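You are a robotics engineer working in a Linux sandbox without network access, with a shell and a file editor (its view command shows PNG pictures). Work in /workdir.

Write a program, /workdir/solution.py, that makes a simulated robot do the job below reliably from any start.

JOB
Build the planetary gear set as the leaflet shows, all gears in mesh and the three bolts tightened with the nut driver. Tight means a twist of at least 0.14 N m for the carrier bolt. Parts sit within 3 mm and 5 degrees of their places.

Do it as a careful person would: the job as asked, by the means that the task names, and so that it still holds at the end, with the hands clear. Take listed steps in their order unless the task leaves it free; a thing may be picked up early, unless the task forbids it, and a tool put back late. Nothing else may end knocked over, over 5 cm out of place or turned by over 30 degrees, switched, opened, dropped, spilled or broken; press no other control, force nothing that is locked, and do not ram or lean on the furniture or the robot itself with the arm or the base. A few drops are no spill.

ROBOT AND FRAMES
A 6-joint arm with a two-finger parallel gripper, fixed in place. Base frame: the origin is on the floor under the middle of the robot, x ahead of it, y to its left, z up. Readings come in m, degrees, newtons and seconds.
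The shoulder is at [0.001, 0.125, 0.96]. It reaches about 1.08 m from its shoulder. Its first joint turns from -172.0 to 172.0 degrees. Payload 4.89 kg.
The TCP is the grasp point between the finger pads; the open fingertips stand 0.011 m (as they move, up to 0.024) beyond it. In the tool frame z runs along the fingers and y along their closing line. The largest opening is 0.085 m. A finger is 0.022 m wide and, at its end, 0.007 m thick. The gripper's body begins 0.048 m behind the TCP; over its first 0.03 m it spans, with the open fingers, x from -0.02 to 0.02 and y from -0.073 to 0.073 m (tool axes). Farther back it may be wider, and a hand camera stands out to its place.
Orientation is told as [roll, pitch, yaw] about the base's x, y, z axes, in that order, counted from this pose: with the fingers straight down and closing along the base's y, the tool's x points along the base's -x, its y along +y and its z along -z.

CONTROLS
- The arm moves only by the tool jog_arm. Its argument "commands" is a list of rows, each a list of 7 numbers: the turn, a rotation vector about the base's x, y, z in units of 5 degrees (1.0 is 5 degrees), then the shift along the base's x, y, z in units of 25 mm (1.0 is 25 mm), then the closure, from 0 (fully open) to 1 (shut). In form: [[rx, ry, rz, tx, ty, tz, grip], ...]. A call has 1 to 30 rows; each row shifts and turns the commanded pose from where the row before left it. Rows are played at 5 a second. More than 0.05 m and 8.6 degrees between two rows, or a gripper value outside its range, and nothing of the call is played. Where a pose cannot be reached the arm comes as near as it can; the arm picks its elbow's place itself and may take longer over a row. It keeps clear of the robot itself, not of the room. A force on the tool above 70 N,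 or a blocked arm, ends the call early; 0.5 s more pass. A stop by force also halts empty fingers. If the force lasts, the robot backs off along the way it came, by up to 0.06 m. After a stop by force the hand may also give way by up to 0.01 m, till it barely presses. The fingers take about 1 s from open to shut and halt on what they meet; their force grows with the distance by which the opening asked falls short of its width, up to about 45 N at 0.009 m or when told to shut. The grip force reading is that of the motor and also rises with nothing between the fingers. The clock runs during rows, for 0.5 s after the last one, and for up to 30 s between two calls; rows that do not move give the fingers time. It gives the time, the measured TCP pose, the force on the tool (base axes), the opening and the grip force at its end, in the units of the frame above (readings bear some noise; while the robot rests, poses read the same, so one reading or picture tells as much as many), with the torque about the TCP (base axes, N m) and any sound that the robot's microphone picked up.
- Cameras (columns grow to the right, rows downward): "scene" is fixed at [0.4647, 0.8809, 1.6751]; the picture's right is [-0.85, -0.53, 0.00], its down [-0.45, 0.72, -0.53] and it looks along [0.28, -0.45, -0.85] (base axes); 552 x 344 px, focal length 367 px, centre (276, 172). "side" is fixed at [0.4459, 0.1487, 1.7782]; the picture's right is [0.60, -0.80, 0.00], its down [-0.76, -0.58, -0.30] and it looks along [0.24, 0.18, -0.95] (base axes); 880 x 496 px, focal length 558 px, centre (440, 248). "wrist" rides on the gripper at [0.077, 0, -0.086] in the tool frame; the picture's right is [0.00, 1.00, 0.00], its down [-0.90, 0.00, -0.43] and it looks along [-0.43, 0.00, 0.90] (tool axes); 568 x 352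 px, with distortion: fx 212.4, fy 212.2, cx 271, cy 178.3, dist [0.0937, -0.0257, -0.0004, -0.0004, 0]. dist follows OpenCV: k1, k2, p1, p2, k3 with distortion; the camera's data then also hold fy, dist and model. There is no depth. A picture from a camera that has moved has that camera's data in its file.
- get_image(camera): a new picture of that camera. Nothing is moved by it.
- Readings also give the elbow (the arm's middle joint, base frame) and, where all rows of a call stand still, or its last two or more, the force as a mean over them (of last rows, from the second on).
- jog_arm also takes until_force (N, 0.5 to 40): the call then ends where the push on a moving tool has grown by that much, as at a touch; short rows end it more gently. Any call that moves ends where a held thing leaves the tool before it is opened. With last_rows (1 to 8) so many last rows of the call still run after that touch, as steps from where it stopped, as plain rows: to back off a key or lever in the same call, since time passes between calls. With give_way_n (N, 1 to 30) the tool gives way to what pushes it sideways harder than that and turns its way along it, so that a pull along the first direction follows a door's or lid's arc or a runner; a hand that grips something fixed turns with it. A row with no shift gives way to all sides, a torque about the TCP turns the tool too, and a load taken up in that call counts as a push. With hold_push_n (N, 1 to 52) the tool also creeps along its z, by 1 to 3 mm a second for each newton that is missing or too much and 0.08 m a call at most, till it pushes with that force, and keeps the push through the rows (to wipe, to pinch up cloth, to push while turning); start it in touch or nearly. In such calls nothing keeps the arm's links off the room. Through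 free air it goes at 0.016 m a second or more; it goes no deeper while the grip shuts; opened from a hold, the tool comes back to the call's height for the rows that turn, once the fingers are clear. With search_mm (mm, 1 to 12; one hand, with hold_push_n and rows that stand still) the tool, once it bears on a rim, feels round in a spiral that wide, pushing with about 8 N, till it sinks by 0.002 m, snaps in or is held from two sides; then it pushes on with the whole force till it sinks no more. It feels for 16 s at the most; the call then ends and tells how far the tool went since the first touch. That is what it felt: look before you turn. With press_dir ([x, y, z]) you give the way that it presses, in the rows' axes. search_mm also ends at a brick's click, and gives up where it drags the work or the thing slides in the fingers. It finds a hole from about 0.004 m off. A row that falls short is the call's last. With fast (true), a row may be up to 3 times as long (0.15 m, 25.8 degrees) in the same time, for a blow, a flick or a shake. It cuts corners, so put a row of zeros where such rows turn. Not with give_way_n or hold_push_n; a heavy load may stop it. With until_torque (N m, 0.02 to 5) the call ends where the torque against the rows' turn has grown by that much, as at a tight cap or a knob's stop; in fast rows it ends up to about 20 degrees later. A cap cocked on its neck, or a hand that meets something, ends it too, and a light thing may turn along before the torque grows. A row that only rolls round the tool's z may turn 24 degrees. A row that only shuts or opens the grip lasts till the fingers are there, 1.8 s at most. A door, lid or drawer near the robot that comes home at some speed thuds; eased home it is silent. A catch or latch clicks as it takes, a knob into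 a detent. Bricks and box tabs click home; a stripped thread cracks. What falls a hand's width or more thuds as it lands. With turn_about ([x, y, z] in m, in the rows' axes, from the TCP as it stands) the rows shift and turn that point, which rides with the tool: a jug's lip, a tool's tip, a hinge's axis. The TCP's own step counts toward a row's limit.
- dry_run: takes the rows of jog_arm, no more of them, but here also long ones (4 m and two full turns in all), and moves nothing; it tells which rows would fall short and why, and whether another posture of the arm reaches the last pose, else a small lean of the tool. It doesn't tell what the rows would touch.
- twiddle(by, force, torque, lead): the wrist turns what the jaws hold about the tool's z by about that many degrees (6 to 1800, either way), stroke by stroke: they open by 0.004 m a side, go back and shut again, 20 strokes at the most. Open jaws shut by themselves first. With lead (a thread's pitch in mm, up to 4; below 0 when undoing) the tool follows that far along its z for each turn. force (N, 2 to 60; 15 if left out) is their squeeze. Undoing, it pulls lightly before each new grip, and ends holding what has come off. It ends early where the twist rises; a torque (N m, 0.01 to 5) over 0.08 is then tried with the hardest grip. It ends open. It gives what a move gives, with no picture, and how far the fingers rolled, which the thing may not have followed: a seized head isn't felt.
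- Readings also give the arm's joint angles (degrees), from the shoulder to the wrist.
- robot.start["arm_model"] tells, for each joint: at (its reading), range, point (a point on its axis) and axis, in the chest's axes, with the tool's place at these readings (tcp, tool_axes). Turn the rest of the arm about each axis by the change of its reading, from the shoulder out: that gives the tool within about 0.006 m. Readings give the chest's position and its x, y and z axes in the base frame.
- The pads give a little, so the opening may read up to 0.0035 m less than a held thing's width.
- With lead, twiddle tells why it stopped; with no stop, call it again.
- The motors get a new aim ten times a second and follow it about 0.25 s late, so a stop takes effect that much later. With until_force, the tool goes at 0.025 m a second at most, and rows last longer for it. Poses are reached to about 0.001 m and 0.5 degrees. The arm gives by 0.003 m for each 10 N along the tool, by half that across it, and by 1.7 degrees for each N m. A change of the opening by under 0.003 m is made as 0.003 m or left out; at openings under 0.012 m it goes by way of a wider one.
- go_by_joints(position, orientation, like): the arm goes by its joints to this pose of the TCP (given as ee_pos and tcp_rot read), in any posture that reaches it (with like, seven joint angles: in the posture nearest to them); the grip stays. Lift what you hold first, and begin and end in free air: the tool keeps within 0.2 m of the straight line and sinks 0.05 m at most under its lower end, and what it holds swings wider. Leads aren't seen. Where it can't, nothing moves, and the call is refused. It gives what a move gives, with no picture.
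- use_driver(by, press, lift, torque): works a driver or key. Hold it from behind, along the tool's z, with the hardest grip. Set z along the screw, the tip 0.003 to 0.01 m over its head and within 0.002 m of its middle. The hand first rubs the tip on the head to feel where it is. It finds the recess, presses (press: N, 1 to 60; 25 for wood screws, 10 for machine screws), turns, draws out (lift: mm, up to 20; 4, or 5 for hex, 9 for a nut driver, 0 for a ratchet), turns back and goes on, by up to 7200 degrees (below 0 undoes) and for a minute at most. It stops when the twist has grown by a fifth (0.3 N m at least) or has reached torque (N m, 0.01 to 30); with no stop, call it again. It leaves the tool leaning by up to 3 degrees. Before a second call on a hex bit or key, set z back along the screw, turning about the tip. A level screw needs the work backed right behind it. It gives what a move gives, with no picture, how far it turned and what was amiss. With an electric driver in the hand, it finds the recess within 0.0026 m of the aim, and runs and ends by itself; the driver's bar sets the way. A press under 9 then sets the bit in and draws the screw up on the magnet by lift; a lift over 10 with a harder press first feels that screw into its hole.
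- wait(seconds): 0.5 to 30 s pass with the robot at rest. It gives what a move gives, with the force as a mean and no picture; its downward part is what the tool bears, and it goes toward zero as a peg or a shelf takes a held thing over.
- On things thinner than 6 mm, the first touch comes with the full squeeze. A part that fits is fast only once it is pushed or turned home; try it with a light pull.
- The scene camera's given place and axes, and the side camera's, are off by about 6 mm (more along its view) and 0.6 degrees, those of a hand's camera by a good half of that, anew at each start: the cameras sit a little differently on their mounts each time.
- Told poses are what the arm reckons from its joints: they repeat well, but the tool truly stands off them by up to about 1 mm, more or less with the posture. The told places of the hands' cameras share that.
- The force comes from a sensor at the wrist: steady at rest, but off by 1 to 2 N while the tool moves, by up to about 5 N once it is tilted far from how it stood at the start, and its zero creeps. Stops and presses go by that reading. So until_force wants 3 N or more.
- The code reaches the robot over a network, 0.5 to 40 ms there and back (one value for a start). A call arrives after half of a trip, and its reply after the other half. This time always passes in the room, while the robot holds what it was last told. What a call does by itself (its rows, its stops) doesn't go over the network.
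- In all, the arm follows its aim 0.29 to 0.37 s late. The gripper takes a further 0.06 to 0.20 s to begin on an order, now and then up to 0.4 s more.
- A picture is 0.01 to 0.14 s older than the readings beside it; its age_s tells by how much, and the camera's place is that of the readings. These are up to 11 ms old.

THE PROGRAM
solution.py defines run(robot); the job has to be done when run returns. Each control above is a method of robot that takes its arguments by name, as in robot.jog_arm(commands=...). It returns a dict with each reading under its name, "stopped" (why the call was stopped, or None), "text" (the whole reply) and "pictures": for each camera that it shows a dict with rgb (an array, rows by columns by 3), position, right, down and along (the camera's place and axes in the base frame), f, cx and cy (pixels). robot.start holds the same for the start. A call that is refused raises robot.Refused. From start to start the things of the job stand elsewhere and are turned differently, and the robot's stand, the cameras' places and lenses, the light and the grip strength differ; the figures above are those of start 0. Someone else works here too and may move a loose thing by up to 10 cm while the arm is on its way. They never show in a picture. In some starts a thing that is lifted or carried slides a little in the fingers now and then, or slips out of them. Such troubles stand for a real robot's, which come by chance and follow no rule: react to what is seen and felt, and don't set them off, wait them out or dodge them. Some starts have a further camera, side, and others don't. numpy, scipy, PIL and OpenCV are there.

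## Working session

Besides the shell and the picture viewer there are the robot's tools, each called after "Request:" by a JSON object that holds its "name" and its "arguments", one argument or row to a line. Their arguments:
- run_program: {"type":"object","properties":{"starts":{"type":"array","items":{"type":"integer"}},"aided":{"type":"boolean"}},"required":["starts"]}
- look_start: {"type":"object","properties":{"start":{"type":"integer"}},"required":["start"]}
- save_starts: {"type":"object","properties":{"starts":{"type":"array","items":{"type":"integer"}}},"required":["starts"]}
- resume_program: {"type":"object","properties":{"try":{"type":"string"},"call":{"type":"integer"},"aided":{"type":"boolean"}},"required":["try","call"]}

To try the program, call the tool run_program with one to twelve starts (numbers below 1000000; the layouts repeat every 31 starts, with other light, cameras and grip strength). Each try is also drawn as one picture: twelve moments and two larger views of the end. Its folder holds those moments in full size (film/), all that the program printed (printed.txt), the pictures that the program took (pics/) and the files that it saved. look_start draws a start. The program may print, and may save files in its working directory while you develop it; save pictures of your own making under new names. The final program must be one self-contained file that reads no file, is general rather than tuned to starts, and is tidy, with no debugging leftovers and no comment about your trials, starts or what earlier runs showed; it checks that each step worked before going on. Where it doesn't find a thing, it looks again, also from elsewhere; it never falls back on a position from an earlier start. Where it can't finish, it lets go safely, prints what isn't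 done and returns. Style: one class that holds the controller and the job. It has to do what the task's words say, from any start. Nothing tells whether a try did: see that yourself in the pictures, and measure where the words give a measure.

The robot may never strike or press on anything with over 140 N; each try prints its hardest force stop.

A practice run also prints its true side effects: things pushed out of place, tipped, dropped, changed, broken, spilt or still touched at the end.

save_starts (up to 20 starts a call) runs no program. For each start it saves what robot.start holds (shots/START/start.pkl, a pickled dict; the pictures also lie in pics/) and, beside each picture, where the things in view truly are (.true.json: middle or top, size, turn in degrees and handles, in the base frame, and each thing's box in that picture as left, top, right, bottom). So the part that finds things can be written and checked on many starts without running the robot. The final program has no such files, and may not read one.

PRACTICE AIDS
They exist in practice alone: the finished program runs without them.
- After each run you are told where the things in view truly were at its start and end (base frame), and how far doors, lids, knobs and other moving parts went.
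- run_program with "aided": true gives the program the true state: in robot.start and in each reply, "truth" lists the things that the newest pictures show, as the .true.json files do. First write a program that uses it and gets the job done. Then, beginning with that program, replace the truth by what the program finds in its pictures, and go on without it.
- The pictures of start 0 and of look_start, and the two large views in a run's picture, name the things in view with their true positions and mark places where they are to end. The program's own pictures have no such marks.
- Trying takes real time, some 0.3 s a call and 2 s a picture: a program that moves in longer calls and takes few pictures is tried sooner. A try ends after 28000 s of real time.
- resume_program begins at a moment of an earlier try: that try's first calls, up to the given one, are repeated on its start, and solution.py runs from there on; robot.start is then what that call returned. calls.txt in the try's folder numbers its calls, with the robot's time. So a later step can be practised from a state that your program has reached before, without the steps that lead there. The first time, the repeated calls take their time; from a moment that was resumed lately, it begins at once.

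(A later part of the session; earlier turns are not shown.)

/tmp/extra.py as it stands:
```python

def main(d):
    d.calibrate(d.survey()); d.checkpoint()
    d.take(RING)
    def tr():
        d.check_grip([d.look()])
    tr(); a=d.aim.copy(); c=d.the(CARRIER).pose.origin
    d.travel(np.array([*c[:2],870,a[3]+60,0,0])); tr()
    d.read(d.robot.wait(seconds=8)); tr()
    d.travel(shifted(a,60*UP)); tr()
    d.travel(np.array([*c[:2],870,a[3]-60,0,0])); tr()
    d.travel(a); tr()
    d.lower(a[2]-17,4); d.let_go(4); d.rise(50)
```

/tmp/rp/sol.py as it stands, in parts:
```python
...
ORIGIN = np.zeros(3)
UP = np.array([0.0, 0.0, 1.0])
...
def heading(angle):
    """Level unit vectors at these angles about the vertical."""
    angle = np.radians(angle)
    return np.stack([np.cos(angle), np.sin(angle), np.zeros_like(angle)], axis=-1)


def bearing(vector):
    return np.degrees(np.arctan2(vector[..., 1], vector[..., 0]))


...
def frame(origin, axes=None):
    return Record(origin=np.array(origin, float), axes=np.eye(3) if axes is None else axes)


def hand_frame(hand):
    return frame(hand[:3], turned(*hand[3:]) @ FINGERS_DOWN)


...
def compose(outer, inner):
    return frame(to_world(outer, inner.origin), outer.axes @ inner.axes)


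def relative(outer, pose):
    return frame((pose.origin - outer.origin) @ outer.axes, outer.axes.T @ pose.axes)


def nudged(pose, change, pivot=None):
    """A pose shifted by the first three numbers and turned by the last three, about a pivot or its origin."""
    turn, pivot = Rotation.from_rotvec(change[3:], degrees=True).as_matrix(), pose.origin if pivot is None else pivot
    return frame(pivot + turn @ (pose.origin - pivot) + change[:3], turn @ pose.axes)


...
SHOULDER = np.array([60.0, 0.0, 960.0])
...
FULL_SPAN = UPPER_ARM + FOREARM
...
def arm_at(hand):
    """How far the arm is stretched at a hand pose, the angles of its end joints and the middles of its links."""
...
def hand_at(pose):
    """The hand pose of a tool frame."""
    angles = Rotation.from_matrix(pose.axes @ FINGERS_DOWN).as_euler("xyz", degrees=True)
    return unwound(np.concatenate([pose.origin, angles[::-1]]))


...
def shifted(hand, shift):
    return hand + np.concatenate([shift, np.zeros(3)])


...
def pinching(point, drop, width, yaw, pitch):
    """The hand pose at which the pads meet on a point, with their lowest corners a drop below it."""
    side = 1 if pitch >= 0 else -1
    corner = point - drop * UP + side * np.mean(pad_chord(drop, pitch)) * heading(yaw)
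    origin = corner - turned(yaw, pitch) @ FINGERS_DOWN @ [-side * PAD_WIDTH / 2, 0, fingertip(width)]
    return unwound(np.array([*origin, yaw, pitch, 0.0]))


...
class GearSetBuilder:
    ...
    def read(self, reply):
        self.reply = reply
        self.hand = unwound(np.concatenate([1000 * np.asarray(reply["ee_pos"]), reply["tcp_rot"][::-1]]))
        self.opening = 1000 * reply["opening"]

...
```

```bash
cd /workdir; sed -n 346,700p src/g_builder.py; cat dev/wrap.py dev/res.sh dev/key.sh mk.sh
```

```text
                break
        goal = self.way_to_seat(stand, relative(stand.pose, seat), spins)
        self.views_over(shifted(hand_holding(self.held.grip, compose(stand.pose, goal)), 55 * UP), stand)
        pose = compose(stand.pose, goal)
        self.insert(pose, 22)
        self.let_go(12)
        self.things.append(Record(kind=DRIVER, shape=DRIVER_HANDLE, pose=pose, score=1, checked=True))
        self.rise(60)
        self.measure(self.things[-1], [self.look()])
        return self.things[-1]

    def put_down(self):
        """Frees the hand of what it holds, and gives that thing."""
        if self.held.kind is DRIVER and self.held.purpose != MOVE:
            return self.stand_driver()
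        if self.held.kind is BOLT and self.held.purpose != MOVE:
            return self.stand_in_rack()
        return self.set_down()

    def take(self, kind):
        """Takes a loose part of a kind, first moving it or standing it up if it can't be used as it is."""
        waiting = self.candidates(kind)
        for _ in range(12):
            if not waiting:
                break
            thing = waiting.pop(0)
            grasp = self.approach(thing)
            if grasp and thing.kind is kind:
                self.pick(thing, grasp)
                if grasp.purpose == FIT:
                    return
                waiting.insert(0, self.put_down())
        raise RuntimeError(f"there is no {kind.name} in sight that the fingers can take")

    def candidates(self, kind):
        """The loose things that may be of a kind, the likeliest first."""
        def doubt(thing):
            misleading = any(level_gap(spot, middle_of(thing)) < 10 for spot in self.empty_spots)
            return misleading, thing.score < 0.35, thing.kind is not kind, level_gap(thing.pose.origin, SHOULDER)

        alike = [thing for thing in self.things
                 if thing.kind is kind or thing.kind.colour == kind.colour == "brass" and not thing.checked]
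        return sorted(alike, key=doubt)

    # ------------------------------------------------------------ fitting

    def way_to_seat(self, base, seat, spins):
        """A seat in a thing, turned by that one of the spins which leaves the hand the most room."""
        relief, opening, options = self.relief(without=base), self.held.width + 6, []
        for spin in spins:
            goal = compose(seat, frame(ORIGIN, turned(spin)))
            hand = hand_holding(self.held.grip, compose(base.pose, goal))
            margin = margin_at(relief, hand, opening)
            if margin:
                cost = crowding(base, hand, opening) + 1 / margin + 0.001 * abs(wrap(hand[3] - bearing(hand[:3] - SHOULDER)))
                options.append((cost, spin, goal))
        if not options:
            raise RuntimeError(f"the hand has no room to seat the {self.held.kind.name}")
        return min(options)[-1]

    def check_grip(self, views):
        """Measures the held part's pose in the fingers."""
        kind, grip = self.held.kind, self.held.grip
        local = suited([changed(view, eye=relative(view.tool, frame(view.eye)).origin, axes=view.axes @ view.tool.axes)
                        for view in views], kind)
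        if kind is RING:
            pivot = (fingertip(self.held.width) - 5) * UP
            guesses = [nudged(grip, np.array([0, 0, 0, sag, 0, turn]), pivot)
                       for sag in np.arange(-4, 4.1, 0.5) for turn in np.arange(-3, 3.1, 0.75)]
            grip = refine(local, kind.shape, search(local, kind.shape, guesses, 0), (0.3, 0.3, 0.2, 1, 0.5, 1), pivot)
        elif self.held.purpose == RAISE:
            pivot = to_world(grip, (kind.grip[1] - 1) * UP)
            guesses = [nudged(grip, np.array([*(slide * grip.axes[:, 2]), 0, tilt, 0]), pivot)
                       for tilt in range(-42, 43, 3) for slide in (-1, 0, 1)]
            grip = refine(local, kind.shape, search(local, kind.shape, guesses, 0), (0.5, 0.3, 0.5, 2, 5, 2), pivot)
        elif kind is DRIVER:
            local, pivot = [changed(view, clear=np.ones_like(view.clear)) for view in local[-1:]], 10 * UP
            straight = Rotation.align_vectors([-UP], [grip.axes[:, 2]])[0].as_matrix() @ grip.axes
            guesses = [nudged(frame((DRIVER_REACH + slide) * UP, straight), np.array([0, 0, 0, 0, tilt, 0]), pivot)
                       for slide in range(-14, 17) for tilt in np.arange(-12, 12.1, 1.5)]
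            grip = refine(local, DRIVER_ENDS, search(local, DRIVER_ENDS, guesses, 0), (0, 0, 3, 0, 3, 0), pivot)
        elif kind is not BOLT:
            slid = search(local, kind.shape, [frame(grip.origin + slide * UP, grip.axes) for slide in np.arange(-2, 15, 0.5)], 1)
            grip = slid if slid.origin[2] - grip.origin[2] > 2.9 else grip
            grip = refine(local, kind.shape, search(local, kind.shape, [grip], 3, 0.5), (2, 2, 0, 0, 0, 2 * (kind is PLATE)))
        self.held.grip = grip

    def views_over(self, hand, thing):
        """Two views from over a hand pose, in which a thing and the held part are measured."""
        views = [self.look_from(self.beside(hand)), self.look_from(hand)]
        self.check_grip(views)
        views = [self.past_load(view) for view in views]
        self.measure(thing, views)
        return views

    def planet_phase(self, views):
        """The mean angle by which the fitted planets' teeth stand off the carrier's axes."""
        carrier = self.the(CARRIER)
        phases = [tooth_phase(views, compose(carrier.pose, frame(pin + GEAR_SEAT * UP)), PLANET.teeth) for pin in PINS]
        teeth = PLANET.teeth.count
        return bearing(sum(clarity * heading(teeth * phase) for phase, clarity in phases)) / teeth

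    def bring(self, pose):
        """Moves the held part to a pose, as exactly as the arm's steps allow."""
        goal = hand_holding(self.held.grip, pose)
        goal[3] = self.aim[3] + wrap(goal[3] - self.aim[3])
        for _ in range(3):
            self.move(goal)
            if level_gap(pose.origin, compose(hand_frame(self.hand), self.held.grip).origin) < 0.65:
                break

    def insert(self, seat, depth):
        """Lowers the held part into a seat that it meets at a depth above it, feeling round if it lands on a rim.

        A part that was raised from its side turns in the fingers at a light push, so it is looked at after each miss.
        """
        kind, raised = self.held.kind, self.held.purpose == RAISE
        enough = 2 if kind in (PLATE, BOLT) else max(depth - 8, depth / 2)
        overshoot = 0 if kind.drop else 1.5
        tries = [(shift, 0) for shift in np.vstack([ORIGIN, circle(1.0, count=4), circle(1.8, count=6)])]
        if raised:
            tries = [(shift * [1, 0.7, 0], 0) for shift in np.vstack([ORIGIN, circle(1.8, count=2), circle(3.4, count=2),
                                                                       circle(2.2, count=8)[[1, 3, 5, 7]]])]
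        elif kind in (SUN, RING):
            tries[5:5] = [(ORIGIN, share * 360 / kind.teeth.count) for share in (0.2, -0.2, 0.4, -0.4)]
        pitch = upright_pitch(self.held.grip)
        for shift, turn in tries:
            height = hand_holding(self.held.grip, seat)[2]
            self.bring(frame(seat.origin + (depth + 3) * UP + turned(self.aim[3]) @ shift, turned(turn) @ seat.axes))
            left = self.lower(height - overshoot, *((4, 1.2) if raised else (8, 3))) - overshoot
            if 2 < left < depth - 5:
                left = self.lower(height - overshoot, 8 if raised else 15) - overshoot
            if left < enough:
                return
            self.move(np.array([*self.aim[:2], height + depth + 3, *self.aim[3:]]))
            if raised:
                self.check_grip([self.look()])
                if abs(upright_pitch(self.held.grip) - pitch) > 15:
                    break
        raise RuntimeError(f"the {kind.name} doesn't go into its seat")

    def bring_to_seat(self, kind, seat, depth):
        """Takes a part and lets it go in a seat, which is given in the carrier's frame."""
        self.take(kind)
        if kind is RING:
            self.check_grip([self.look()])
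        carrier = self.the(CARRIER)
        period = kind.period or (360 / kind.teeth.count if kind.teeth else 5)
        goal = self.way_to_seat(carrier, frame(seat.origin + kind.drop * UP, seat.axes), np.arange(0, 360, period))
        hover = hand_holding(self.held.grip, compose(carrier.pose, goal))
        self.seat_in_doubt = True
        views = self.views_over(shifted(hover, max(depth + 12, 35) * UP), carrier)
        if kind in (SUN, RING):
            ratio = PLANET.teeth.count / kind.teeth.count * (1 if kind is RING else -1)
            goal = self.way_to_seat(carrier, goal, ratio * self.planet_phase(views) + period * np.arange(-1, 2))
        self.insert(compose(carrier.pose, goal), depth - kind.drop)
        if kind is BOLT:
            self.start_thread()
        else:
            self.let_go(4 if kind is RING else 6)
        self.rise(45)

    def start_thread(self):
        """Gives the held bolt its first turn with the fingers, which end open."""
        self.held = None
        self.read(self.robot.twiddle(by=360, lead=THREAD_PITCH))
        self.aim, self.closure = self.hand.copy(), 1 - self.opening / FULL_OPENING

    def sits(self, kind, seat, view):
        """Whether a view shows a part of a kind in a seat."""
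        carrier = self.the(CARRIER)
        shape = assembly_shape(self.fitted) + placed(kind.shape, seat, 0)
        carrier.pose = refine([view], shape, carrier.pose, (2, 2, 0, 0, 0, 2))
        shape = [changed(piece, weight=0) for piece in carrier.shape] + placed(kind.shape, seat)
        pose = refine(suited([view], kind), shape, carrier.pose, (2, 2, 0, 0, 0, 0))
        teeth_show = not kind.teeth or tooth_phase([view], compose(pose, seat), kind.teeth)[1] > 0.07
        outline_shows = score_of(suited([view], kind), shape, pose) > (0.28 if kind is BOLT else 0.39)
        return teeth_show and outline_shows and level_gap(pose.origin, carrier.pose.origin) < 2.2

    def seen_in_seat(self, kind, seat):
        """Whether a part is seen in its seat from where the hand is, or else from another side."""
        others = [unwound(shifted(self.aim + turn * YAW, 10 * UP)) for turn in (90, -90)]
        views = itertools.chain([self.look()], map(self.look_from, filter(reachable, others)))
        return any(self.sits(kind, seat, view) for view in views)

    def fit(self, kind, seat, depth):
        """Fits a part into a seat, unless an earlier try has left one there."""
        if self.seat_in_doubt:
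            over = to_world(self.the(CARRIER).pose, seat.origin + (kind.height + 50) * UP)
            self.travel(np.array([*over, bearing(over - SHOULDER), 0.0, 0.0]))
        if not (self.seat_in_doubt and self.seen_in_seat(kind, seat)):
            self.bring_to_seat(kind, seat, depth)
            if not self.seen_in_seat(kind, seat):
                raise RuntimeError(f"the {kind.name} doesn't sit in its seat")
        self.seat_in_doubt, carrier = False, self.the(CARRIER)
        self.fitted.append(Record(kind=kind, seat=seat, carrier_spin=spin_of(carrier.pose)))
        carrier.shape = assembly_shape(self.fitted)

    # ------------------------------------------------------------ tightening

    def tighten(self, post):
        """Runs a started bolt down with the nut driver, stroke by stroke, and draws it tight."""
        if not self.held:
            self.take(DRIVER)
        carrier, seat = self.the(CARRIER), frame(post + SOCKET_SEAT * UP)
        goal = compose(carrier.pose, self.way_to_seat(carrier, seat, np.arange(0, 360, 30)))
        self.views_over(shifted(hand_holding(self.held.grip, goal), 45 * UP), carrier)
        shifts = itertools.cycle(np.vstack([circle(1.3, count=6), ORIGIN, circle(2.6, count=8), ORIGIN]))
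        shift, lowest, misses = ORIGIN, np.inf, 0
        for _ in range(26):
            socket = self.held.grip.origin
            if abs(socket[2] - DRIVER_REACH) > 9 or misses > 1 and abs(socket[0]) > 2.5 or misses > 9:
                raise RuntimeError("the nut driver has shifted in the fingers")
            home = to_world(carrier.pose, seat.origin) + shift + socket[2] * UP
            if self.stroke(home):
                self.rise(25)
                bolt = next(part for part in self.fitted if part.kind is BOLT and level_gap(part.seat.origin, post) < 1)
                bolt.seat = frame(post + TIGHT_TIP * UP)
                carrier.shape = assembly_shape(self.fitted)
                return
            level = self.hand[2] - home[2]
            if level < SOCKET_DEPTH - 3 or level < lowest - 0.3:
                misses = 0
            else:
                shift, misses = next(shifts) if misses else shift, misses + 1
            if level > SOCKET_DEPTH - 3:
                lowest = min(lowest, level)
            self.check_grip([self.look()])
        raise RuntimeError("a bolt doesn't come tight")

    def stroke(self, home):
        """Lifts the driver, winds the wrist back and turns the bolt; tells whether that has made it tight.

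        home is the place of the hand when the socket sits on the tight bolt.
        """
        height = min(self.hand[2] + SOCKET_DEPTH + 3, home[2] + SOCKET_DEPTH + THREAD_LENGTH + 3)
        self.move(np.array([*home[:2], height, self.aim[3], 0, 0]))
        wound = arm_at(self.aim).swing + 162
        self.follow([self.aim + turn * YAW for turn in np.linspace(0, wound - self.aim[3], 17)[1:]])
        rest = self.reply["moment"][2]
        if self.play([self.aim - turn * YAW for turn in range(10, 301, 10)], hold_push_n=DRIVER_PUSH, until_torque=0.1):
            self.aim[2] = self.hand[2] - GIVE_PER_NEWTON * DRIVER_PUSH
            return False
        self.lower(self.hand[2] - SOCKET_DEPTH, 6)
        for _ in range(int(min(170 - arm_at(self.aim).twist, 36) / 3)):
            self.play([self.aim - 3 * YAW] * 3)
            if self.reply["moment"][2] - rest > FINAL_TWIST:
                self.move(self.aim + 3 * YAW)
                return True
        return False

    def put_driver_back(self):
        if not self.held and lean_of(self.the(DRIVER).pose) > 45:
            self.take(DRIVER)
        if self.held:
            self.stand_driver()

    # ------------------------------------------------------------ the job

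    def steps(self):
        """The leaflet's steps, each with what it achieves."""
        def fitting(kind, places, height, depth, spin=0.0):
            for place in places:
                seat = frame(place + height * UP, turned(spin))
                yield f"fit a {kind.name}", functools.partial(self.fit, kind, seat, depth)

        yield "find the parts", lambda: self.calibrate(self.survey())
        yield from fitting(WASHER, [ORIGIN], CARRIER_FLOOR, 15)
        yield from fitting(WASHER, PINS, CARRIER_FLOOR, 25)
        yield from fitting(NEEDLE, PINS, GEAR_SEAT, 23)
        yield from fitting(PLANET, PINS, GEAR_SEAT, 23)
        yield from fitting(SUN, [ORIGIN], GEAR_SEAT, 18)
        yield from fitting(RING, [ORIGIN], CARRIER_FLOOR, 20, 3.75)
        yield from fitting(PLATE, [ORIGIN], POST_TOP, 37)
        yield from fitting(BOLT, POSTS, TIGHT_TIP + THREAD_LENGTH, 10)
        for post in POSTS:
            yield "tighten a bolt", functools.partial(self.tighten, post)
        yield "put the nut driver back", self.put_driver_back
        yield from fitting(THRUST, [ORIGIN], POST_TOP + PLATE.height, 17)

    def back_off(self):
        """Takes the hand straight up, as far as it goes, to where it is clear of all parts."""
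        self.aim = self.hand.copy()
        self.play(self.line(self.aim, shifted(self.aim, max(self.bench + 170 - self.aim[2], 0) * UP), 15))

    def recover(self):
        """Draws the hand back, puts down what it still holds and looks over the bench anew."""
        self.back_off()
        if self.held and self.held.purpose == RAISE:
            self.held.purpose, self.held.release_pitch = MOVE, min(upright_pitch(self.held.grip) + 90, 60)
        if self.held:
            with contextlib.suppress(RuntimeError):
                self.put_down()
            self.back_off()
        self.survey()
        if self.held:
            self.put_down()

    def attempt(self, step):
        """Does a step, trying anew after a trouble; gives the last trouble if it can't be done."""
        trouble = None
        for _ in range(6):
            try:
                if trouble:
                    self.recover()
                step()
                return None
            except (RuntimeError, ValueError, self.robot.Refused) as error:
                trouble = error
        return trouble

    def withdraw(self):
        """Lets go safely of whatever is held and takes the hand clear."""
        if self.held and self.attempt(lambda: self.held and self.put_down()) and self.held:
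            self.lower(self.landing(self.aim)[2] - 2, 4)
            self.let_go(12)
        self.back_off()

    def build(self):
        steps = list(self.steps())
        while steps:
            trouble = self.attempt(steps[0][1])
            if trouble:
                print(f"Stopped because {trouble}. Not done: {'; '.join(name for name, _ in steps)}.")
                break
            steps.pop(0)
        else:
            print("The gear set is built and its bolts are tight.")
        self.withdraw()


def run(robot):
    GearSetBuilder(robot).build()

# ================= development wrapper (not part of the final file)
import pickle, time, traceback, os
np.set_printoptions(precision=2,suppress=True,linewidth=200)
LOG=open('log.txt','w')
def log(*a): print(*a,file=LOG,flush=True)
MAXT=10
TN={'blue nut driver':'nut driver','tool block':"driver's stand",'planet carrier':'carrier','bronze thrust washer':'bronze washer','carrier bolt':'bolt'}
def ov(view,shape,pose,n=240,label='',half=None,dots=True):
    e=outline(shape,pose,view); uv=e.pixels
    if len(uv)==0: uv=project(view,pose.origin[None])
    c=(uv.min(0)+uv.max(0))/2; half=half or max((uv.max(0)-uv.min(0)).max()*0.75,22)
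    k=n/2/half; M=np.array([[1/k,0,c[0]-half],[0,1/k,c[1]-half]])
    a=cv2.warpAffine(view.image[:,:,::-1].copy(),M,(n,n),flags=cv2.INTER_CUBIC|cv2.WARP_INVERSE_MAP)
    a=(255*(np.clip(a,0,255)/255.)**0.7).astype(np.uint8)
    if dots:
        for q,ok in list(zip((uv-c+half)*k,sample(view.clear,uv)))[::2]:
            if ok>.5: cv2.circle(a,tuple(np.round(q).astype(int)),1,(255,0,255),-1)
    cv2.putText(a,label,(3,12),0,.4,(0,255,255),1)
    return a
def strip(r): return {**r,'pictures':{c:{a:b for a,b in p.items() if a!='rgb'} for c,p in r.get('pictures',{}).items()}}
KNOWN={'time','chest axes','chest position','grasp_force','contact_force',"joints allow a turn about the tool's z of",'tcp_rot','pictures','moment','elbow','mean force','opening','truth','text','joint angles','ee_pos','fingers rolled','strokes','stops so far'}
class Proxy:
    def __init__(s,robot): s._r=robot; s.start=robot.start; s.Refused=robot.Refused; s.n=0; s.truth=robot.start.get('truth'); s.pics=[]; s.calls=[('start',{},strip(robot.start))]
    def __getattr__(s,name):
        f=getattr(s._r,name)
        def g(**k):
            r=f(**k); s.n+=1; s.calls.append((name,k,strip(r)))
            if name=='get_image':
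                s.truth=r.get('truth'); return r
            odd={a:b for a,b in r.items() if a not in KNOWN and not a.startswith('stopped')}
            if odd: log('ODD #%d'%s.n,odd)
            s.state={a:r[a] for a in ('ee_pos','tcp_rot','opening') if a in r}
            o={a:b for a,b in k.items() if a!='commands'}
            extra=r['text'].split('chest axes')[-1].split('\n',1)[-1][:400].replace('\n',' | ') if name not in('jog_arm','wait') else ''
            log('   #%d %s %s %s t=%.0f'%(s.n,name[:3],len(k.get('commands',[])),o or '',r['time']),np.array(r['ee_pos'])*1000,np.array(r['tcp_rot'][::-1]),'F',r['contact_force'],'M',r['moment'],'op %.1f'%(r['opening']*1000),r['grasp_force'],(r['stopped'] or '').replace('the force on the tool changed by as much as was asked','FORCE').split('; the commanded')[0][:160],r.get('sound') or '','REACH' if 'out of reach' in r['text'] else '',extra)
            return r
        return g
class Dev(GearSetBuilder):
    def __init__(s,robot):
        s.done=0; s.ims=[]; s.troubles=0; s.t0=time.time(); super().__init__(Proxy(robot)); s.robot.state=robot.start
    def true(s,kind,pose):
        T=[t for t in s.robot.truth or [] if TN.get(t['name'],t['name'])==kind.name]
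        if not T: return ''
        m=to_world(pose,kind.height/2*UP); t=min(T,key=lambda t:np.linalg.norm(np.array(t['centre'])*1000-m))
        per=kind.period or (360/kind.teeth.count if kind.teeth else 0)
        return 'TRUE d=%s tilt %s %s'%(m-np.array(t['centre'])*1000,t['tilt'],'dyaw %.1f'%wrap(spin_of(pose)-t['yaw'],per) if per else '')
    def take_stock(s,views):
        super().take_stock(views)
        log('STOCK #%d'%s.robot.n,len(views),'views;','; '.join('%s %.2f %s L%.0f'%(t.kind.name,t.score,middle_of(t).round().astype(int),lean_of(t.pose)) for t in s.things))
        h=s.relief().layers[0]; cv2.imwrite('relief%d.png'%s.robot.n,cv2.applyColorMap(np.clip(np.sqrt(np.maximum(h-s.bench,0))*18,0,255).astype(np.uint8),cv2.COLORMAP_INFERNO).T.swapaxes(0,2).transpose(1,0,2)[::-1,::-1])
    def calibrate(s,v):
        super().calibrate(v); log('CALIBRATED',s.mount,s.bench)
    def measure(s,thing,views):
        old=middle_of(thing)
        try: super().measure(thing,views)
        finally:
            for v in views[-(3 if len(views)>2 else 1):]: s.ims.append(ov(v,thing.shape,thing.pose,label='#%d %s %.2f'%(s.robot.n,thing.kind.name[:8],thing.score)))
        log('MEASURE #%d'%s.robot.n,thing.kind.name,'%.2f'%thing.score,middle_of(thing),'moved',middle_of(thing)-old,'lean %.1f spin %.1f'%(lean_of(thing.pose),spin_of(thing.pose)),s.true(thing.kind,thing.pose))
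    def pick(s,thing,g):
        log('PICK #%d'%s.robot.n,thing.kind.name,g.purpose,'cost %.1f'%g.cost,g.hand,g.opening); super().pick(thing,g)
    def check_grip(s,views):
        old=s.held.grip
        try: super().check_grip(views)
        finally:
            if s.held:
                new=s.held.grip; k=s.held.kind; w=compose(views[-1].tool,new)
                log('GRIP #%d'%s.robot.n,k.name,new.origin,'change',new.origin-old.origin,Rotation.from_matrix(new.axes@old.axes.T).as_rotvec(degrees=True),'score %.2f'%score_of(suited(views[-1:],k),k.shape,w),s.true(k,w))
                s.ims.append(ov(views[-1],k.shape,w,label='#%d held'%s.robot.n))
    def insert(s,seat,depth):
        n=s.robot.n; k=s.held.kind.name
        try: super().insert(seat,depth)
        finally: log('INSERT #%d'%s.robot.n,k,'lowerings',sum('until_force' in c[1] for c in s.robot.calls[-(s.robot.n-n):]),'left %.1f'%(s.hand[2]-hand_holding(s.held.grip,seat)[2]) if s.held else '')
    def planet_phase(s,views):
        r=super().planet_phase(views); c=s.the(CARRIER)
        log('PHASE %.1f'%r,np.array([tooth_phase(views,compose(c.pose,frame(pin+GEAR_SEAT*UP)),PLANET.teeth) for pin in PINS]).ravel()); return r
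    def look(s):
        s.view=super().look(); return s.view
    def sits(s,kind,seat,view):
        r=super().sits(kind,seat,view); c=s.the(CARRIER); w=compose(c.pose,seat)
        shape=[changed(piece, weight=0) for piece in c.shape] + placed(kind.shape, seat); pose=refine(suited([view], kind), shape, c.pose, (2, 2, 0, 0, 0, 0))
        log('SITS #%d'%s.robot.n,kind.name,r,'%.2f gap %.1f'%(score_of(suited([view],kind),shape,pose),level_gap(pose.origin,c.pose.origin)),'clarity %.3f'%tooth_phase([view],w,kind.teeth)[1] if kind.teeth else ''); return r
    def attempt(s,step):
        def wrapped(f):
            def g():
                try: return f()
                except Exception as e:
                    log('TROUBLE #%d'%s.robot.n,repr(e),'in',[x.name for x in traceback.extract_tb(e.__traceback__)][1:])
                    if not isinstance(e,RuntimeError): log(traceback.format_exc())
                    s.robot.get_image(camera='scene'); s.look(); s.troubles+=1
                    log('TRUTH',[(t['name'][-9:],[round(1000*x) for x in t['centre']],t['tilt']) for t in s.robot.truth or []])
                    if s.troubles>MAXT: raise SystemError('too many troubles')
                    raise
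            return g
        s.recover=wrapped(lambda: GearSetBuilder.recover(s))
        r=super().attempt(wrapped(step))
        if not r: s.done+=1; s.checkpoint()
        return r
    def steps(s): return list(super().steps())[s.done:]
    def stroke(s,home):
        r=super().stroke(home); log('STROKE #%d'%s.robot.n,r,'level %.1f'%(s.hand[2]-home[2]),home,'real %.0fs'%(time.time()-s.t0)); return r
    def seen_in_seat(s,kind,seat):
        try: return super().seen_in_seat(kind,seat)
        finally:
            w=compose(s.the(CARRIER).pose,seat)
            s.ims.append(ov(s.view,kind.shape,w,label='#%d seated?'%s.robot.n,half=max(45,kind.radius*2.2)))
            log('CONFIRM #%d'%s.robot.n,kind.name,len(s.fitted),s.true(kind,w),'real %.0fs'%(time.time()-s.t0))
    def checkpoint(s):
        st={k:v for k,v in vars(s).items() if k not in('robot','ims','view','reply','t0','recover','troubles')}
        st['things']=[(t.kind.name,{a:b for a,b in vars(t).items() if a not in('kind','shape')}) for t in s.things]
        st['fitted']=[(p.kind.name,p.seat,p.carrier_spin) for p in s.fitted]
        st['chart']=(s.chart.low,s.chart.low+np.array(s.chart.size[::-1])*s.chart.cell-0.01,s.chart.cell)
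        st['held']=s.held and (s.held.kind.name,{a:b for a,b in vars(s.held).items() if a!='kind'})
        st['heads']=[t.shape is BOLT_HEAD for t in s.things]; log('CK',s.robot.n)
        pickle.dump(st,open('ck%d.pkl'%s.robot.n,'wb'))
    def restore(s,path):
        st=pickle.load(open(path,'rb')); K={k.name:k for k in (BLOCK,CARRIER,RING,PLATE,DRIVER,STAND,SUN,PLANET,THRUST,WASHER,NEEDLE,BOLT)}; vars(s).update(st)
        s.robot.n=int(path.split('ck')[-1][:-4]); s.read(s.robot.start); s.aim=s.hand.copy(); s.aim[4:]=0; s.chart=chart_of(*st['chart'])
        s.fitted=[Record(kind=K[n],seat=p,carrier_spin=c) for n,p,c in st['fitted']]
        s.things=[Record(kind=K[n],shape=assembly_shape(s.fitted) if n=='carrier' else K[n].shape,**d) for n,d in st['things']]
        if s.held: s.held=Record(kind=K[s.held[0]],**s.held[1]); s.aim=st['aim']
        for t in s.things:
            if t.kind is DRIVER and lean_of(t.pose)<45: t.shape=DRIVER_HANDLE
        for t,h in zip(s.things,st.get('heads',[])):
            if h: t.shape=BOLT_HEAD
    def finish_log(s):
        ims=s.ims
        for i in range(0,len(ims),28):
            part=ims[i:i+28]
            while len(part)%7: part.append(part[0]*0)
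            cv2.imwrite('sheet%d.png'%(i//28),np.vstack([np.hstack(part[j:j+7]) for j in range(0,len(part),7)]))
        pickle.dump(s.robot.calls,open('calls.pkl','wb')); pickle.dump(s.mount,open('mount.pkl','wb'))
def run(robot):
    d=Dev(robot)
    try: main(d)
    except Exception:
        log(traceback.format_exc()); print(traceback.format_exc()[-300:])
    finally:
        import resource; log('END real %.0fs cpu %.0fs mem %d'%(time.time()-d.t0,time.process_time(),resource.getrusage(0).ru_maxrss/1000)); d.finish_log()
def main(d): d.build()
#!/bin/bash
# res.sh RUN CALL [extra body file]: dev build which resumes from a checkpoint
cd /workdir; R=runs/$1; { echo; echo "def main(d):"; echo "    d.restore('/workdir/$R/ck$2.pkl')"; if [ -n "$3" ]; then sed 's/^/    /' $3; else echo "    d.build()"; fi; } > /tmp/extra.py; ./mk.sh dev /tmp/extra.py; echo $R
grep -v '^   #' /workdir/runs/$1/log.txt | awk -v a=$2 -v b=$3 'match($0,/#[0-9]+/){n=substr($0,RSTART+1,RLENGTH-1)+0} n>=a&&n<=b' | grep -v '^TRUTH\|^STOCK\|^CK' | sed -e 's/  */ /g' -e 's/real.*//' -e 's/MEASURE/M/' -e 's/RuntimeError//' | cut -c1-${4:-150}
#!/bin/bash
# mk.sh final | dev [extra.py]
cd /workdir
python3 - "$@" <<'PY'
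import sys,glob
src='\n'.join(open(f).read().strip('\n')+'\n\n' for f in sorted(glob.glob('src/*.py'))).rstrip('\n')+'\n'
if sys.argv[1]=='dev':
    src+=open('dev/wrap.py').read()
    if len(sys.argv)>2: src+=open(sys.argv[2]).read()
compile(src,'solution.py','exec'); open('solution.py','w').write(src)
PY
```

```bash
cd /workdir; grep -n 'driver' runs/026_start13/log.txt | grep -v '^[0-9]*:STOCK\|TRUTH' | grep 'PICK\|INSERT\|TROUBLE\|MEASURE' | cut -c1-210 | head -30; cat dev/pre.py dev/ed.py
```

```text
567:MEASURE #550 nut driver 0.71 [ 954.8  -170.78  823.64] moved [-1.06 -0.14  1.19] lean 0.0 spin 0.0 
568:PICK #550 nut driver move cost 208.5 [ 954.45 -170.7   829.18  -12.     -8.      0.  ] 42
581:MEASURE #564 nut driver 0.58 [ 849.6  -140.12  823.64] moved [-0.4  -0.12  4.99] lean 0.1 spin 1.9 
582:PICK #564 nut driver fit cost 0.0 [ 849.6  -140.11  829.87  -10.06    0.      0.  ] 42
729:MEASURE #685 driver's stand 0.72 [ 955.56 -170.84  752.14] moved [ 1.66  0.57 -0.72] lean 0.0 spin -1.2 
784:INSERT #739 nut driver lowerings 11 left 26.2
806:MEASURE #775 driver's stand 0.79 [ 957.86 -172.16  752.14] moved [0.07 0.07 0.04] lean 0.0 spin -1.3 
845:INSERT #813 nut driver lowerings 11 left 25.0
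846:TROUBLE #813 RuntimeError("the nut driver doesn't go into its seat") in ['<lambda>', 'recover', 'put_down', 'stand_driver', 'insert', 'insert']
853:MEASURE #821 driver's stand 0.79 [ 957.75 -171.84  752.14] moved [-0.11  0.32  0.  ] lean 0.0 spin -1.2 
892:INSERT #859 nut driver lowerings 11 left 25.1
915:MEASURE #896 driver's stand 0.81 [ 957.6  -172.56  752.14] moved [-0.64 -0.3   0.18] lean 0.0 spin -1.1 
952:INSERT #932 nut driver lowerings 9 left 0.1
955:MEASURE #935 nut driver 0.73 [ 958.41 -171.97  823.43] moved [ 5.54 -0.3  -0.04] lean 4.0 spin 0.2 
959:MEASURE #940 nut driver 0.72 [ 957.98 -171.67  823.43] moved [-0.44  0.29  0.  ] lean 4.0 spin 0.2 
960:PICK #940 nut driver move cost 208.5 [ 957.42 -171.56  828.96  -11.78   -8.      0.  ] 42
973:MEASURE #954 nut driver 0.55 [ 848.88 -180.35  823.41] moved [-1.12 -0.35  4.55] lean 4.2 spin -9.1 
974:PICK #954 nut driver fit cost 0.1 [ 848.68 -180.27  829.63   -9.12    0.      0.  ] 42
1092:MEASURE #1054 driver's stand 0.71 [ 957.5  -171.67  752.14] moved [-0.1   0.88  0.  ] lean 0.0 spin -1.7 
1147:INSERT #1108 nut driver lowerings 11 left 25.6
1148:TROUBLE #1108 RuntimeError("the nut driver doesn't go into its seat") in ['put_driver_back', 'stand_driver', 'insert', 'insert']
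1155:MEASURE #1116 driver's stand 0.67 [ 957.35 -171.65  752.14] moved [-0.15  0.03  0.  ] lean 0.0 spin -1.7 
1192:INSERT #1152 nut driver lowerings 11 left 24.4
1214:MEASURE #1188 driver's stand 0.70 [ 957.15 -171.66  752.14] moved [-0.52 -0.2  -0.15] lean 0.0 spin -1.7 
1254:INSERT #1227 nut driver lowerings 11 left 24.6
1255:TROUBLE #1227 RuntimeError("the nut driver doesn't go into its seat") in ['<lambda>', 'recover', 'put_down', 'stand_driver', 'insert', 'insert']
1262:MEASURE #1235 driver's stand 0.70 [ 957.13 -171.49  752.14] moved [-0.02  0.17  0.  ] lean 0.0 spin -1.5 
1297:INSERT #1269 nut driver lowerings 11 left 24.5
1319:MEASURE #1305 driver's stand 0.65 [ 957.38 -171.48  752.14] moved [-0.17  0.23  0.14] lean 0.0 spin -1.5 
1356:INSERT #1341 nut driver lowerings 11 left 24.8
import sys; sys.path.insert(0,'/workdir/dev')
from replay import *
G=code(); globals().update(G); exec(open('/workdir/dev/va.py').read())
def sub(path,old,new,count=1):
    s=open('/workdir/'+path).read()
    assert s.count(old)>=1,(path,old)
    assert count!=1 or s.count(old)==1,('many',path,old)
    open('/workdir/'+path,'w').write(s.replace(old,new))
def between(path,a,b,new):
    s=open('/workdir/'+path).read(); i=s.index(a); j=s.index(b,i) if b else len(s)
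    open('/workdir/'+path,'w').write(s[:i]+new+s[j:])
```

```bash
cd /workdir; ./mk.sh final && cat > /tmp/t.py <<'E'
exec(open('/workdir/dev/pre.py').read())
for r in (900,905,912,920,930,940):
    p=SHOULDER*[1,1,0]+r*heading(30.)+(740+88)*UP
    h=pinching(p,20,30,30.,0)
    print(r,[round(arm_at(shifted(h,z*UP)).span-FULL_SPAN,1) for z in (0,30,45,60)],h[:3].round(),end=' | ')
    for lean in (2,4):
        foot=p-88*UP; axis=heading(bearing(foot-SHOULDER)-90)
        pose=nudged(frame(foot),np.concatenate([ORIGIN,lean*axis]),foot+16*UP)
        h=pinching(p,20,30,120.,0)
        hh=hand_at(compose(pose,relative(frame(foot),hand_frame(h))))
        print(lean,hh[3:].round(1),round(arm_at(shifted(hh,60*UP)).span-FULL_SPAN,1),end=' ')
    print()
E
python3 /tmp/t.py
```

```text
900 [np.float64(-19.0), np.float64(-14.2), np.float64(-11.3), np.float64(-8.3)] [839. 450. 831.] | 2 [120.  -0.  -2.] -19.9 4 [120.   0.  -4.] -31.5 
905 [np.float64(-14.0), np.float64(-9.2), np.float64(-6.4), np.float64(-3.3)] [844. 452. 831.] | 2 [120.  -0.  -2.] -15.0 4 [120.   0.  -4.] -26.6 
912 [np.float64(-6.9), np.float64(-2.2), np.float64(0.6), np.float64(3.6)] [850. 456. 831.] | 2 [120.  -0.  -2.] -8.1 4 [120.   0.  -4.] -19.7 
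920 [np.float64(1.1), np.float64(5.8), np.float64(8.5), np.float64(11.5)] [857. 460. 831.] | 2 [120.  -0.  -2.] -0.1 4 [120.   0.  -4.] -11.7 
930 [np.float64(11.1), np.float64(15.7), np.float64(18.4), np.float64(21.4)] [865. 465. 831.] | 2 [120.  -0.  -2.] 9.7 4 [120.   0.  -4.] -1.8 
940 [np.float64(21.1), np.float64(25.7), np.float64(28.3), np.float64(31.3)] [874. 470. 831.] | 2 [120.  -0.  -2.] 19.6 4 [120.   0.  -4.] 8.1 
```

```bash
cd /workdir; grep -H 'TROUBLE.*slipped' runs/*/log.txt | sed -e 's/runs.//' -e 's/.log.txt:TROUBLE//' -e "s/RuntimeError('the//" -e 's/slipped out of the fingers.*//' | tr '\n' ';'; echo; grep 'STOCK\|TROUBLE\|^CK\|^TRUTH' runs/026_start6/log.txt | tail -22 | cut -c1-420 | head -12; cat dev/va.py; cat dev/replay.py
```

```text
023_start10 #360  ring gear ;023_start13 #271  ring gear ;023_start14 #270  sun gear ;023_start14 #347  ring gear ;023_start19 #267  planet gear ;023_start19 #317  sun gear ;023_start19 #439  ring gear ;023_start2 #227  planet gear ;023_start2 #302  ring gear ;023_start2 #336  ring gear ;023_start2 #374  ring gear ;023_start2 #408  ring gear ;023_start2 #451  ring gear ;023_start21 #954  nut driver ;023_start28 #252  planet gear ;023_start28 #360  ring gear ;023_start4 #504  ring gear ;023_start7 #269  ring gear ;025_start11 #633  bolt ;025_start11 #694  bolt ;025_start2 #572  nut driver ;025_start3 #539  bolt ;025_start7 #459  bolt ;026_start16 #641  bolt ;026_start6 #239  planet gear ;
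TROUBLE #239 RuntimeError('the planet gear slipped out of the fingers') in ['fit', 'bring_to_seat', 'views_over', 'look_from', 'travel', 'follow', 'play']
TRUTH [('t carrier', [573, -591, 757], 0), ('st washer', [578, -632, 751], 0), ('st washer', [535, -576, 751], 0), ('st washer', [605, -566, 751], 0), ('st washer', [573, -591, 751], 0), ('e bearing', [579, -632, 761], 0), ('anet gear', [394, -558, 759], 37), ('e bearing', [606, -565, 761], 0), ('anet gear', [509, -400, 749], 0), ('e bearing', [534, -576, 761], 0), ('anet gear', [141, -713, 749], 0), ('sun gear', [41
STOCK #273 15 views; wooden block 0.78 [ 650 -327  755] L0; carrier plate 0.84 [ 882 -443  751] L0; ring gear 0.79 [ 428 -721  757] L0; carrier 0.70 [ 572 -592  758] L0; nut driver 0.77 [ 306 -843  824] L0; driver's stand 0.51 [ 306 -843  753] L0; thrust bearing 0.91 [ 303 -630  745] L0; planet gear 0.83 [ 509 -401  749] L0; planet gear 0.81 [ 140 -713  749] L0; sun gear 0.80 [ 417 -532  755] L0; bolt 0.46 [ 700 -541
CK 298
CK 317
TROUBLE #317 RuntimeError('there is no planet gear in sight that the fingers can take') in ['fit', 'bring_to_seat', 'take']
TRUTH [('t carrier', [573, -591, 757], 0), ('st washer', [578, -632, 751], 0), ('st washer', [535, -576, 751], 0), ('st washer', [605, -566, 751], 0), ('st washer', [573, -591, 751], 0), ('e bearing', [579, -632, 761], 0), ('anet gear', [394, -558, 759], 37), ('e bearing', [605, -565, 761], 0), ('anet gear', [605, -565, 761], 0), ('e bearing', [534, -576, 761], 0), ('anet gear', [534, -576, 761], 0), ('sun gear', [41
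STOCK #354 16 views; wooden block 0.77 [ 650 -326  755] L0; carrier plate 0.83 [ 882 -443  750] L0; ring gear 0.79 [ 428 -721  757] L0; carrier 0.71 [ 572 -592  758] L0; nut driver 0.68 [ 306 -843  824] L0; driver's stand 0.44 [ 307 -841  755] L0; thrust bearing 0.92 [ 303 -630  745] L0; sun gear 0.65 [ 416 -531  756] L0; bolt 0.45 [ 785 -401  748] L87; bolt 0.43 [ 700 -541  747] L86; bolt 0.40 [ 653 -501  747] L84; 
TROUBLE #354 RuntimeError('there is no planet gear in sight that the fingers can take') in ['fit', 'bring_to_seat', 'take']
TRUTH [('t carrier', [573, -591, 757], 0), ('st washer', [578, -632, 751], 0), ('st washer', [535, -576, 751], 0), ('st washer', [605, -566, 751], 0), ('st washer', [573, -591, 751], 0), ('e bearing', [579, -632, 761], 0), ('anet gear', [394, -558, 759], 37), ('e bearing', [605, -565, 761], 0), ('anet gear', [605, -565, 761], 0), ('e bearing', [534, -576, 761], 0), ('anet gear', [534, -576, 761], 0), ('sun gear', [41
STOCK #386 14 views; wooden block 0.79 [ 650 -326  755] L0; carrier plate 0.83 [ 882 -443  751] L0; ring gear 0.79 [ 428 -721  757] L0; carrier 0.73 [ 572 -592  758] L0; nut driver 0.76 [ 306 -843  824] L0; driver's stand 0.48 [ 306 -843  753] L0; thrust bearing 0.92 [ 303 -630  745] L0; sun gear 0.79 [ 416 -531  757] L0; planet gear 0.36 [ 393 -562  751] L0; bolt 0.47 [ 786 -401  748] L87; bolt 0.43 [ 653 -502  746]
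TROUBLE #391 RuntimeError('the planet gear is not where it was seen') in ['fit', 'bring_to_seat', 'take', 'approach', 'measure', 'measure']
def views_at(run,nums):
    run,calls=calls_of(run); mount=pickle.load(open(run+'/mount.pkl','rb')); out=[]
    for n in nums:
        st=[c[2] for c in calls[:n] if 'ee_pos' in c[2] and c[0]!='get_image'][-1]; r=with_rgb(calls[n][2])
        hand=np.r_[np.array(st['ee_pos'])*1000,st['tcp_rot'][::-1]]; tool=hand_frame(hand); P=gripper(round(st['opening']*1000))
        v=hidden(make_view(r['pictures']['wrist'],mount),[to_world(tool,p) for p in P.fingers+P.linkage]); out.append(changed(v,tool=tool,truth=r.get('truth'),opening=st['opening']*1000))
    return out
def sv(run,end):
    r,calls=calls_of(run); nums=[]; i=end
    while i>0 and (calls[i][0]!='get_image' or [c[2] for c in calls[:i] if c[0]!='get_image'][-1]['ee_pos'][2]>0.95):
        if calls[i][0]=='get_image' and calls[i][1]['camera']=='wrist': nums.append(i)
        i-=1
    return views_at(run,nums[::-1])
def dev_at(run,ck):
    r,calls=calls_of(run)
    class F: Refused=Exception
    F.start=[c[2] for c in calls[:ck+1] if 'ee_pos' in c[2] and c[0]!='get_image'][-1]
    d=Dev(F); d.restore(r+'/ck%d.pkl'%ck); return d
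def grid(ims,n,path='/tmp/o.png'):
    ims=list(ims)
    while len(ims)%n: ims.append(ims[0]*0)
    cv2.imwrite(path,np.vstack([np.hstack(ims[i:i+n]) for i in range(0,len(ims),n)]))
"""replay(run, upto=None, own=False) -> (G, d): plays recorded replies into the current code."""
import sys,os,glob,pickle,traceback,numpy as np
from PIL import Image
class End(BaseException): pass
import functools
@functools.lru_cache(None)
def calls_of(run):
    run=sorted(glob.glob('/workdir/runs/'+run+'*'),key=len)[0]
    calls=pickle.load(open(run+'/calls.pkl','rb'))
    files=sorted(glob.glob(run+'/pics/*_wrist.png'),key=lambda f:int(os.path.basename(f).split('_')[0]))
    i=0
    for name,k,r in calls:
        if r['pictures']:
            if 'wrist' in r['pictures']: stem=files[i][:-len('wrist.png')]; i+=1
            for c,p in r['pictures'].items(): p['file']=stem+c+'.png'
    return run,calls
def with_rgb(r):
    for p in r['pictures'].values(): p['rgb']=np.array(Image.open(p['file']).convert('RGB'))
    return r
class Fake:
    class Refused(Exception): pass
    def __init__(s,calls,upto): s.calls=calls; s.i=0; s.start=with_rgb(calls[0][2]); s.upto=upto or len(calls)-1
    def __getattr__(s,name):
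        def g(**k):
            s.i+=1
            if s.i>s.upto: print('END at',s.i,name); raise End()
            n,k0,r=s.calls[s.i]
            if n!=name: print('DIVERGED at',s.i,name,n); raise End()
            return with_rgb(r)
        return g
def code(run=None):
    src=open(run+'/solution.py').read() if run else '\n'.join(open(f).read() for f in sorted(glob.glob('/workdir/src/*.py')))+open('/workdir/dev/wrap.py').read()
    os.makedirs('/tmp/rp',exist_ok=True); os.chdir('/tmp/rp'); open('sol.py','w').write(src)
    G={'__name__':'sol'}; exec(compile(src,'/tmp/rp/sol.py','exec'),G); return G
def replay(run,upto=None,own=False,main=None):
    run,calls=calls_of(run); G=code(run if own else None)
    d=G['Dev'](Fake(calls,upto)); G['frames']=[]
    try: (main or G['main'])(d)
    except BaseException as e:
        if not isinstance(e,End): traceback.print_exc(limit=-3)
        tb=e.__traceback__; G['frames']={}
        while tb: G['frames'][tb.tb_frame.f_code.co_name]=tb.tb_frame.f_locals; tb=tb.tb_next
    return G,d
```

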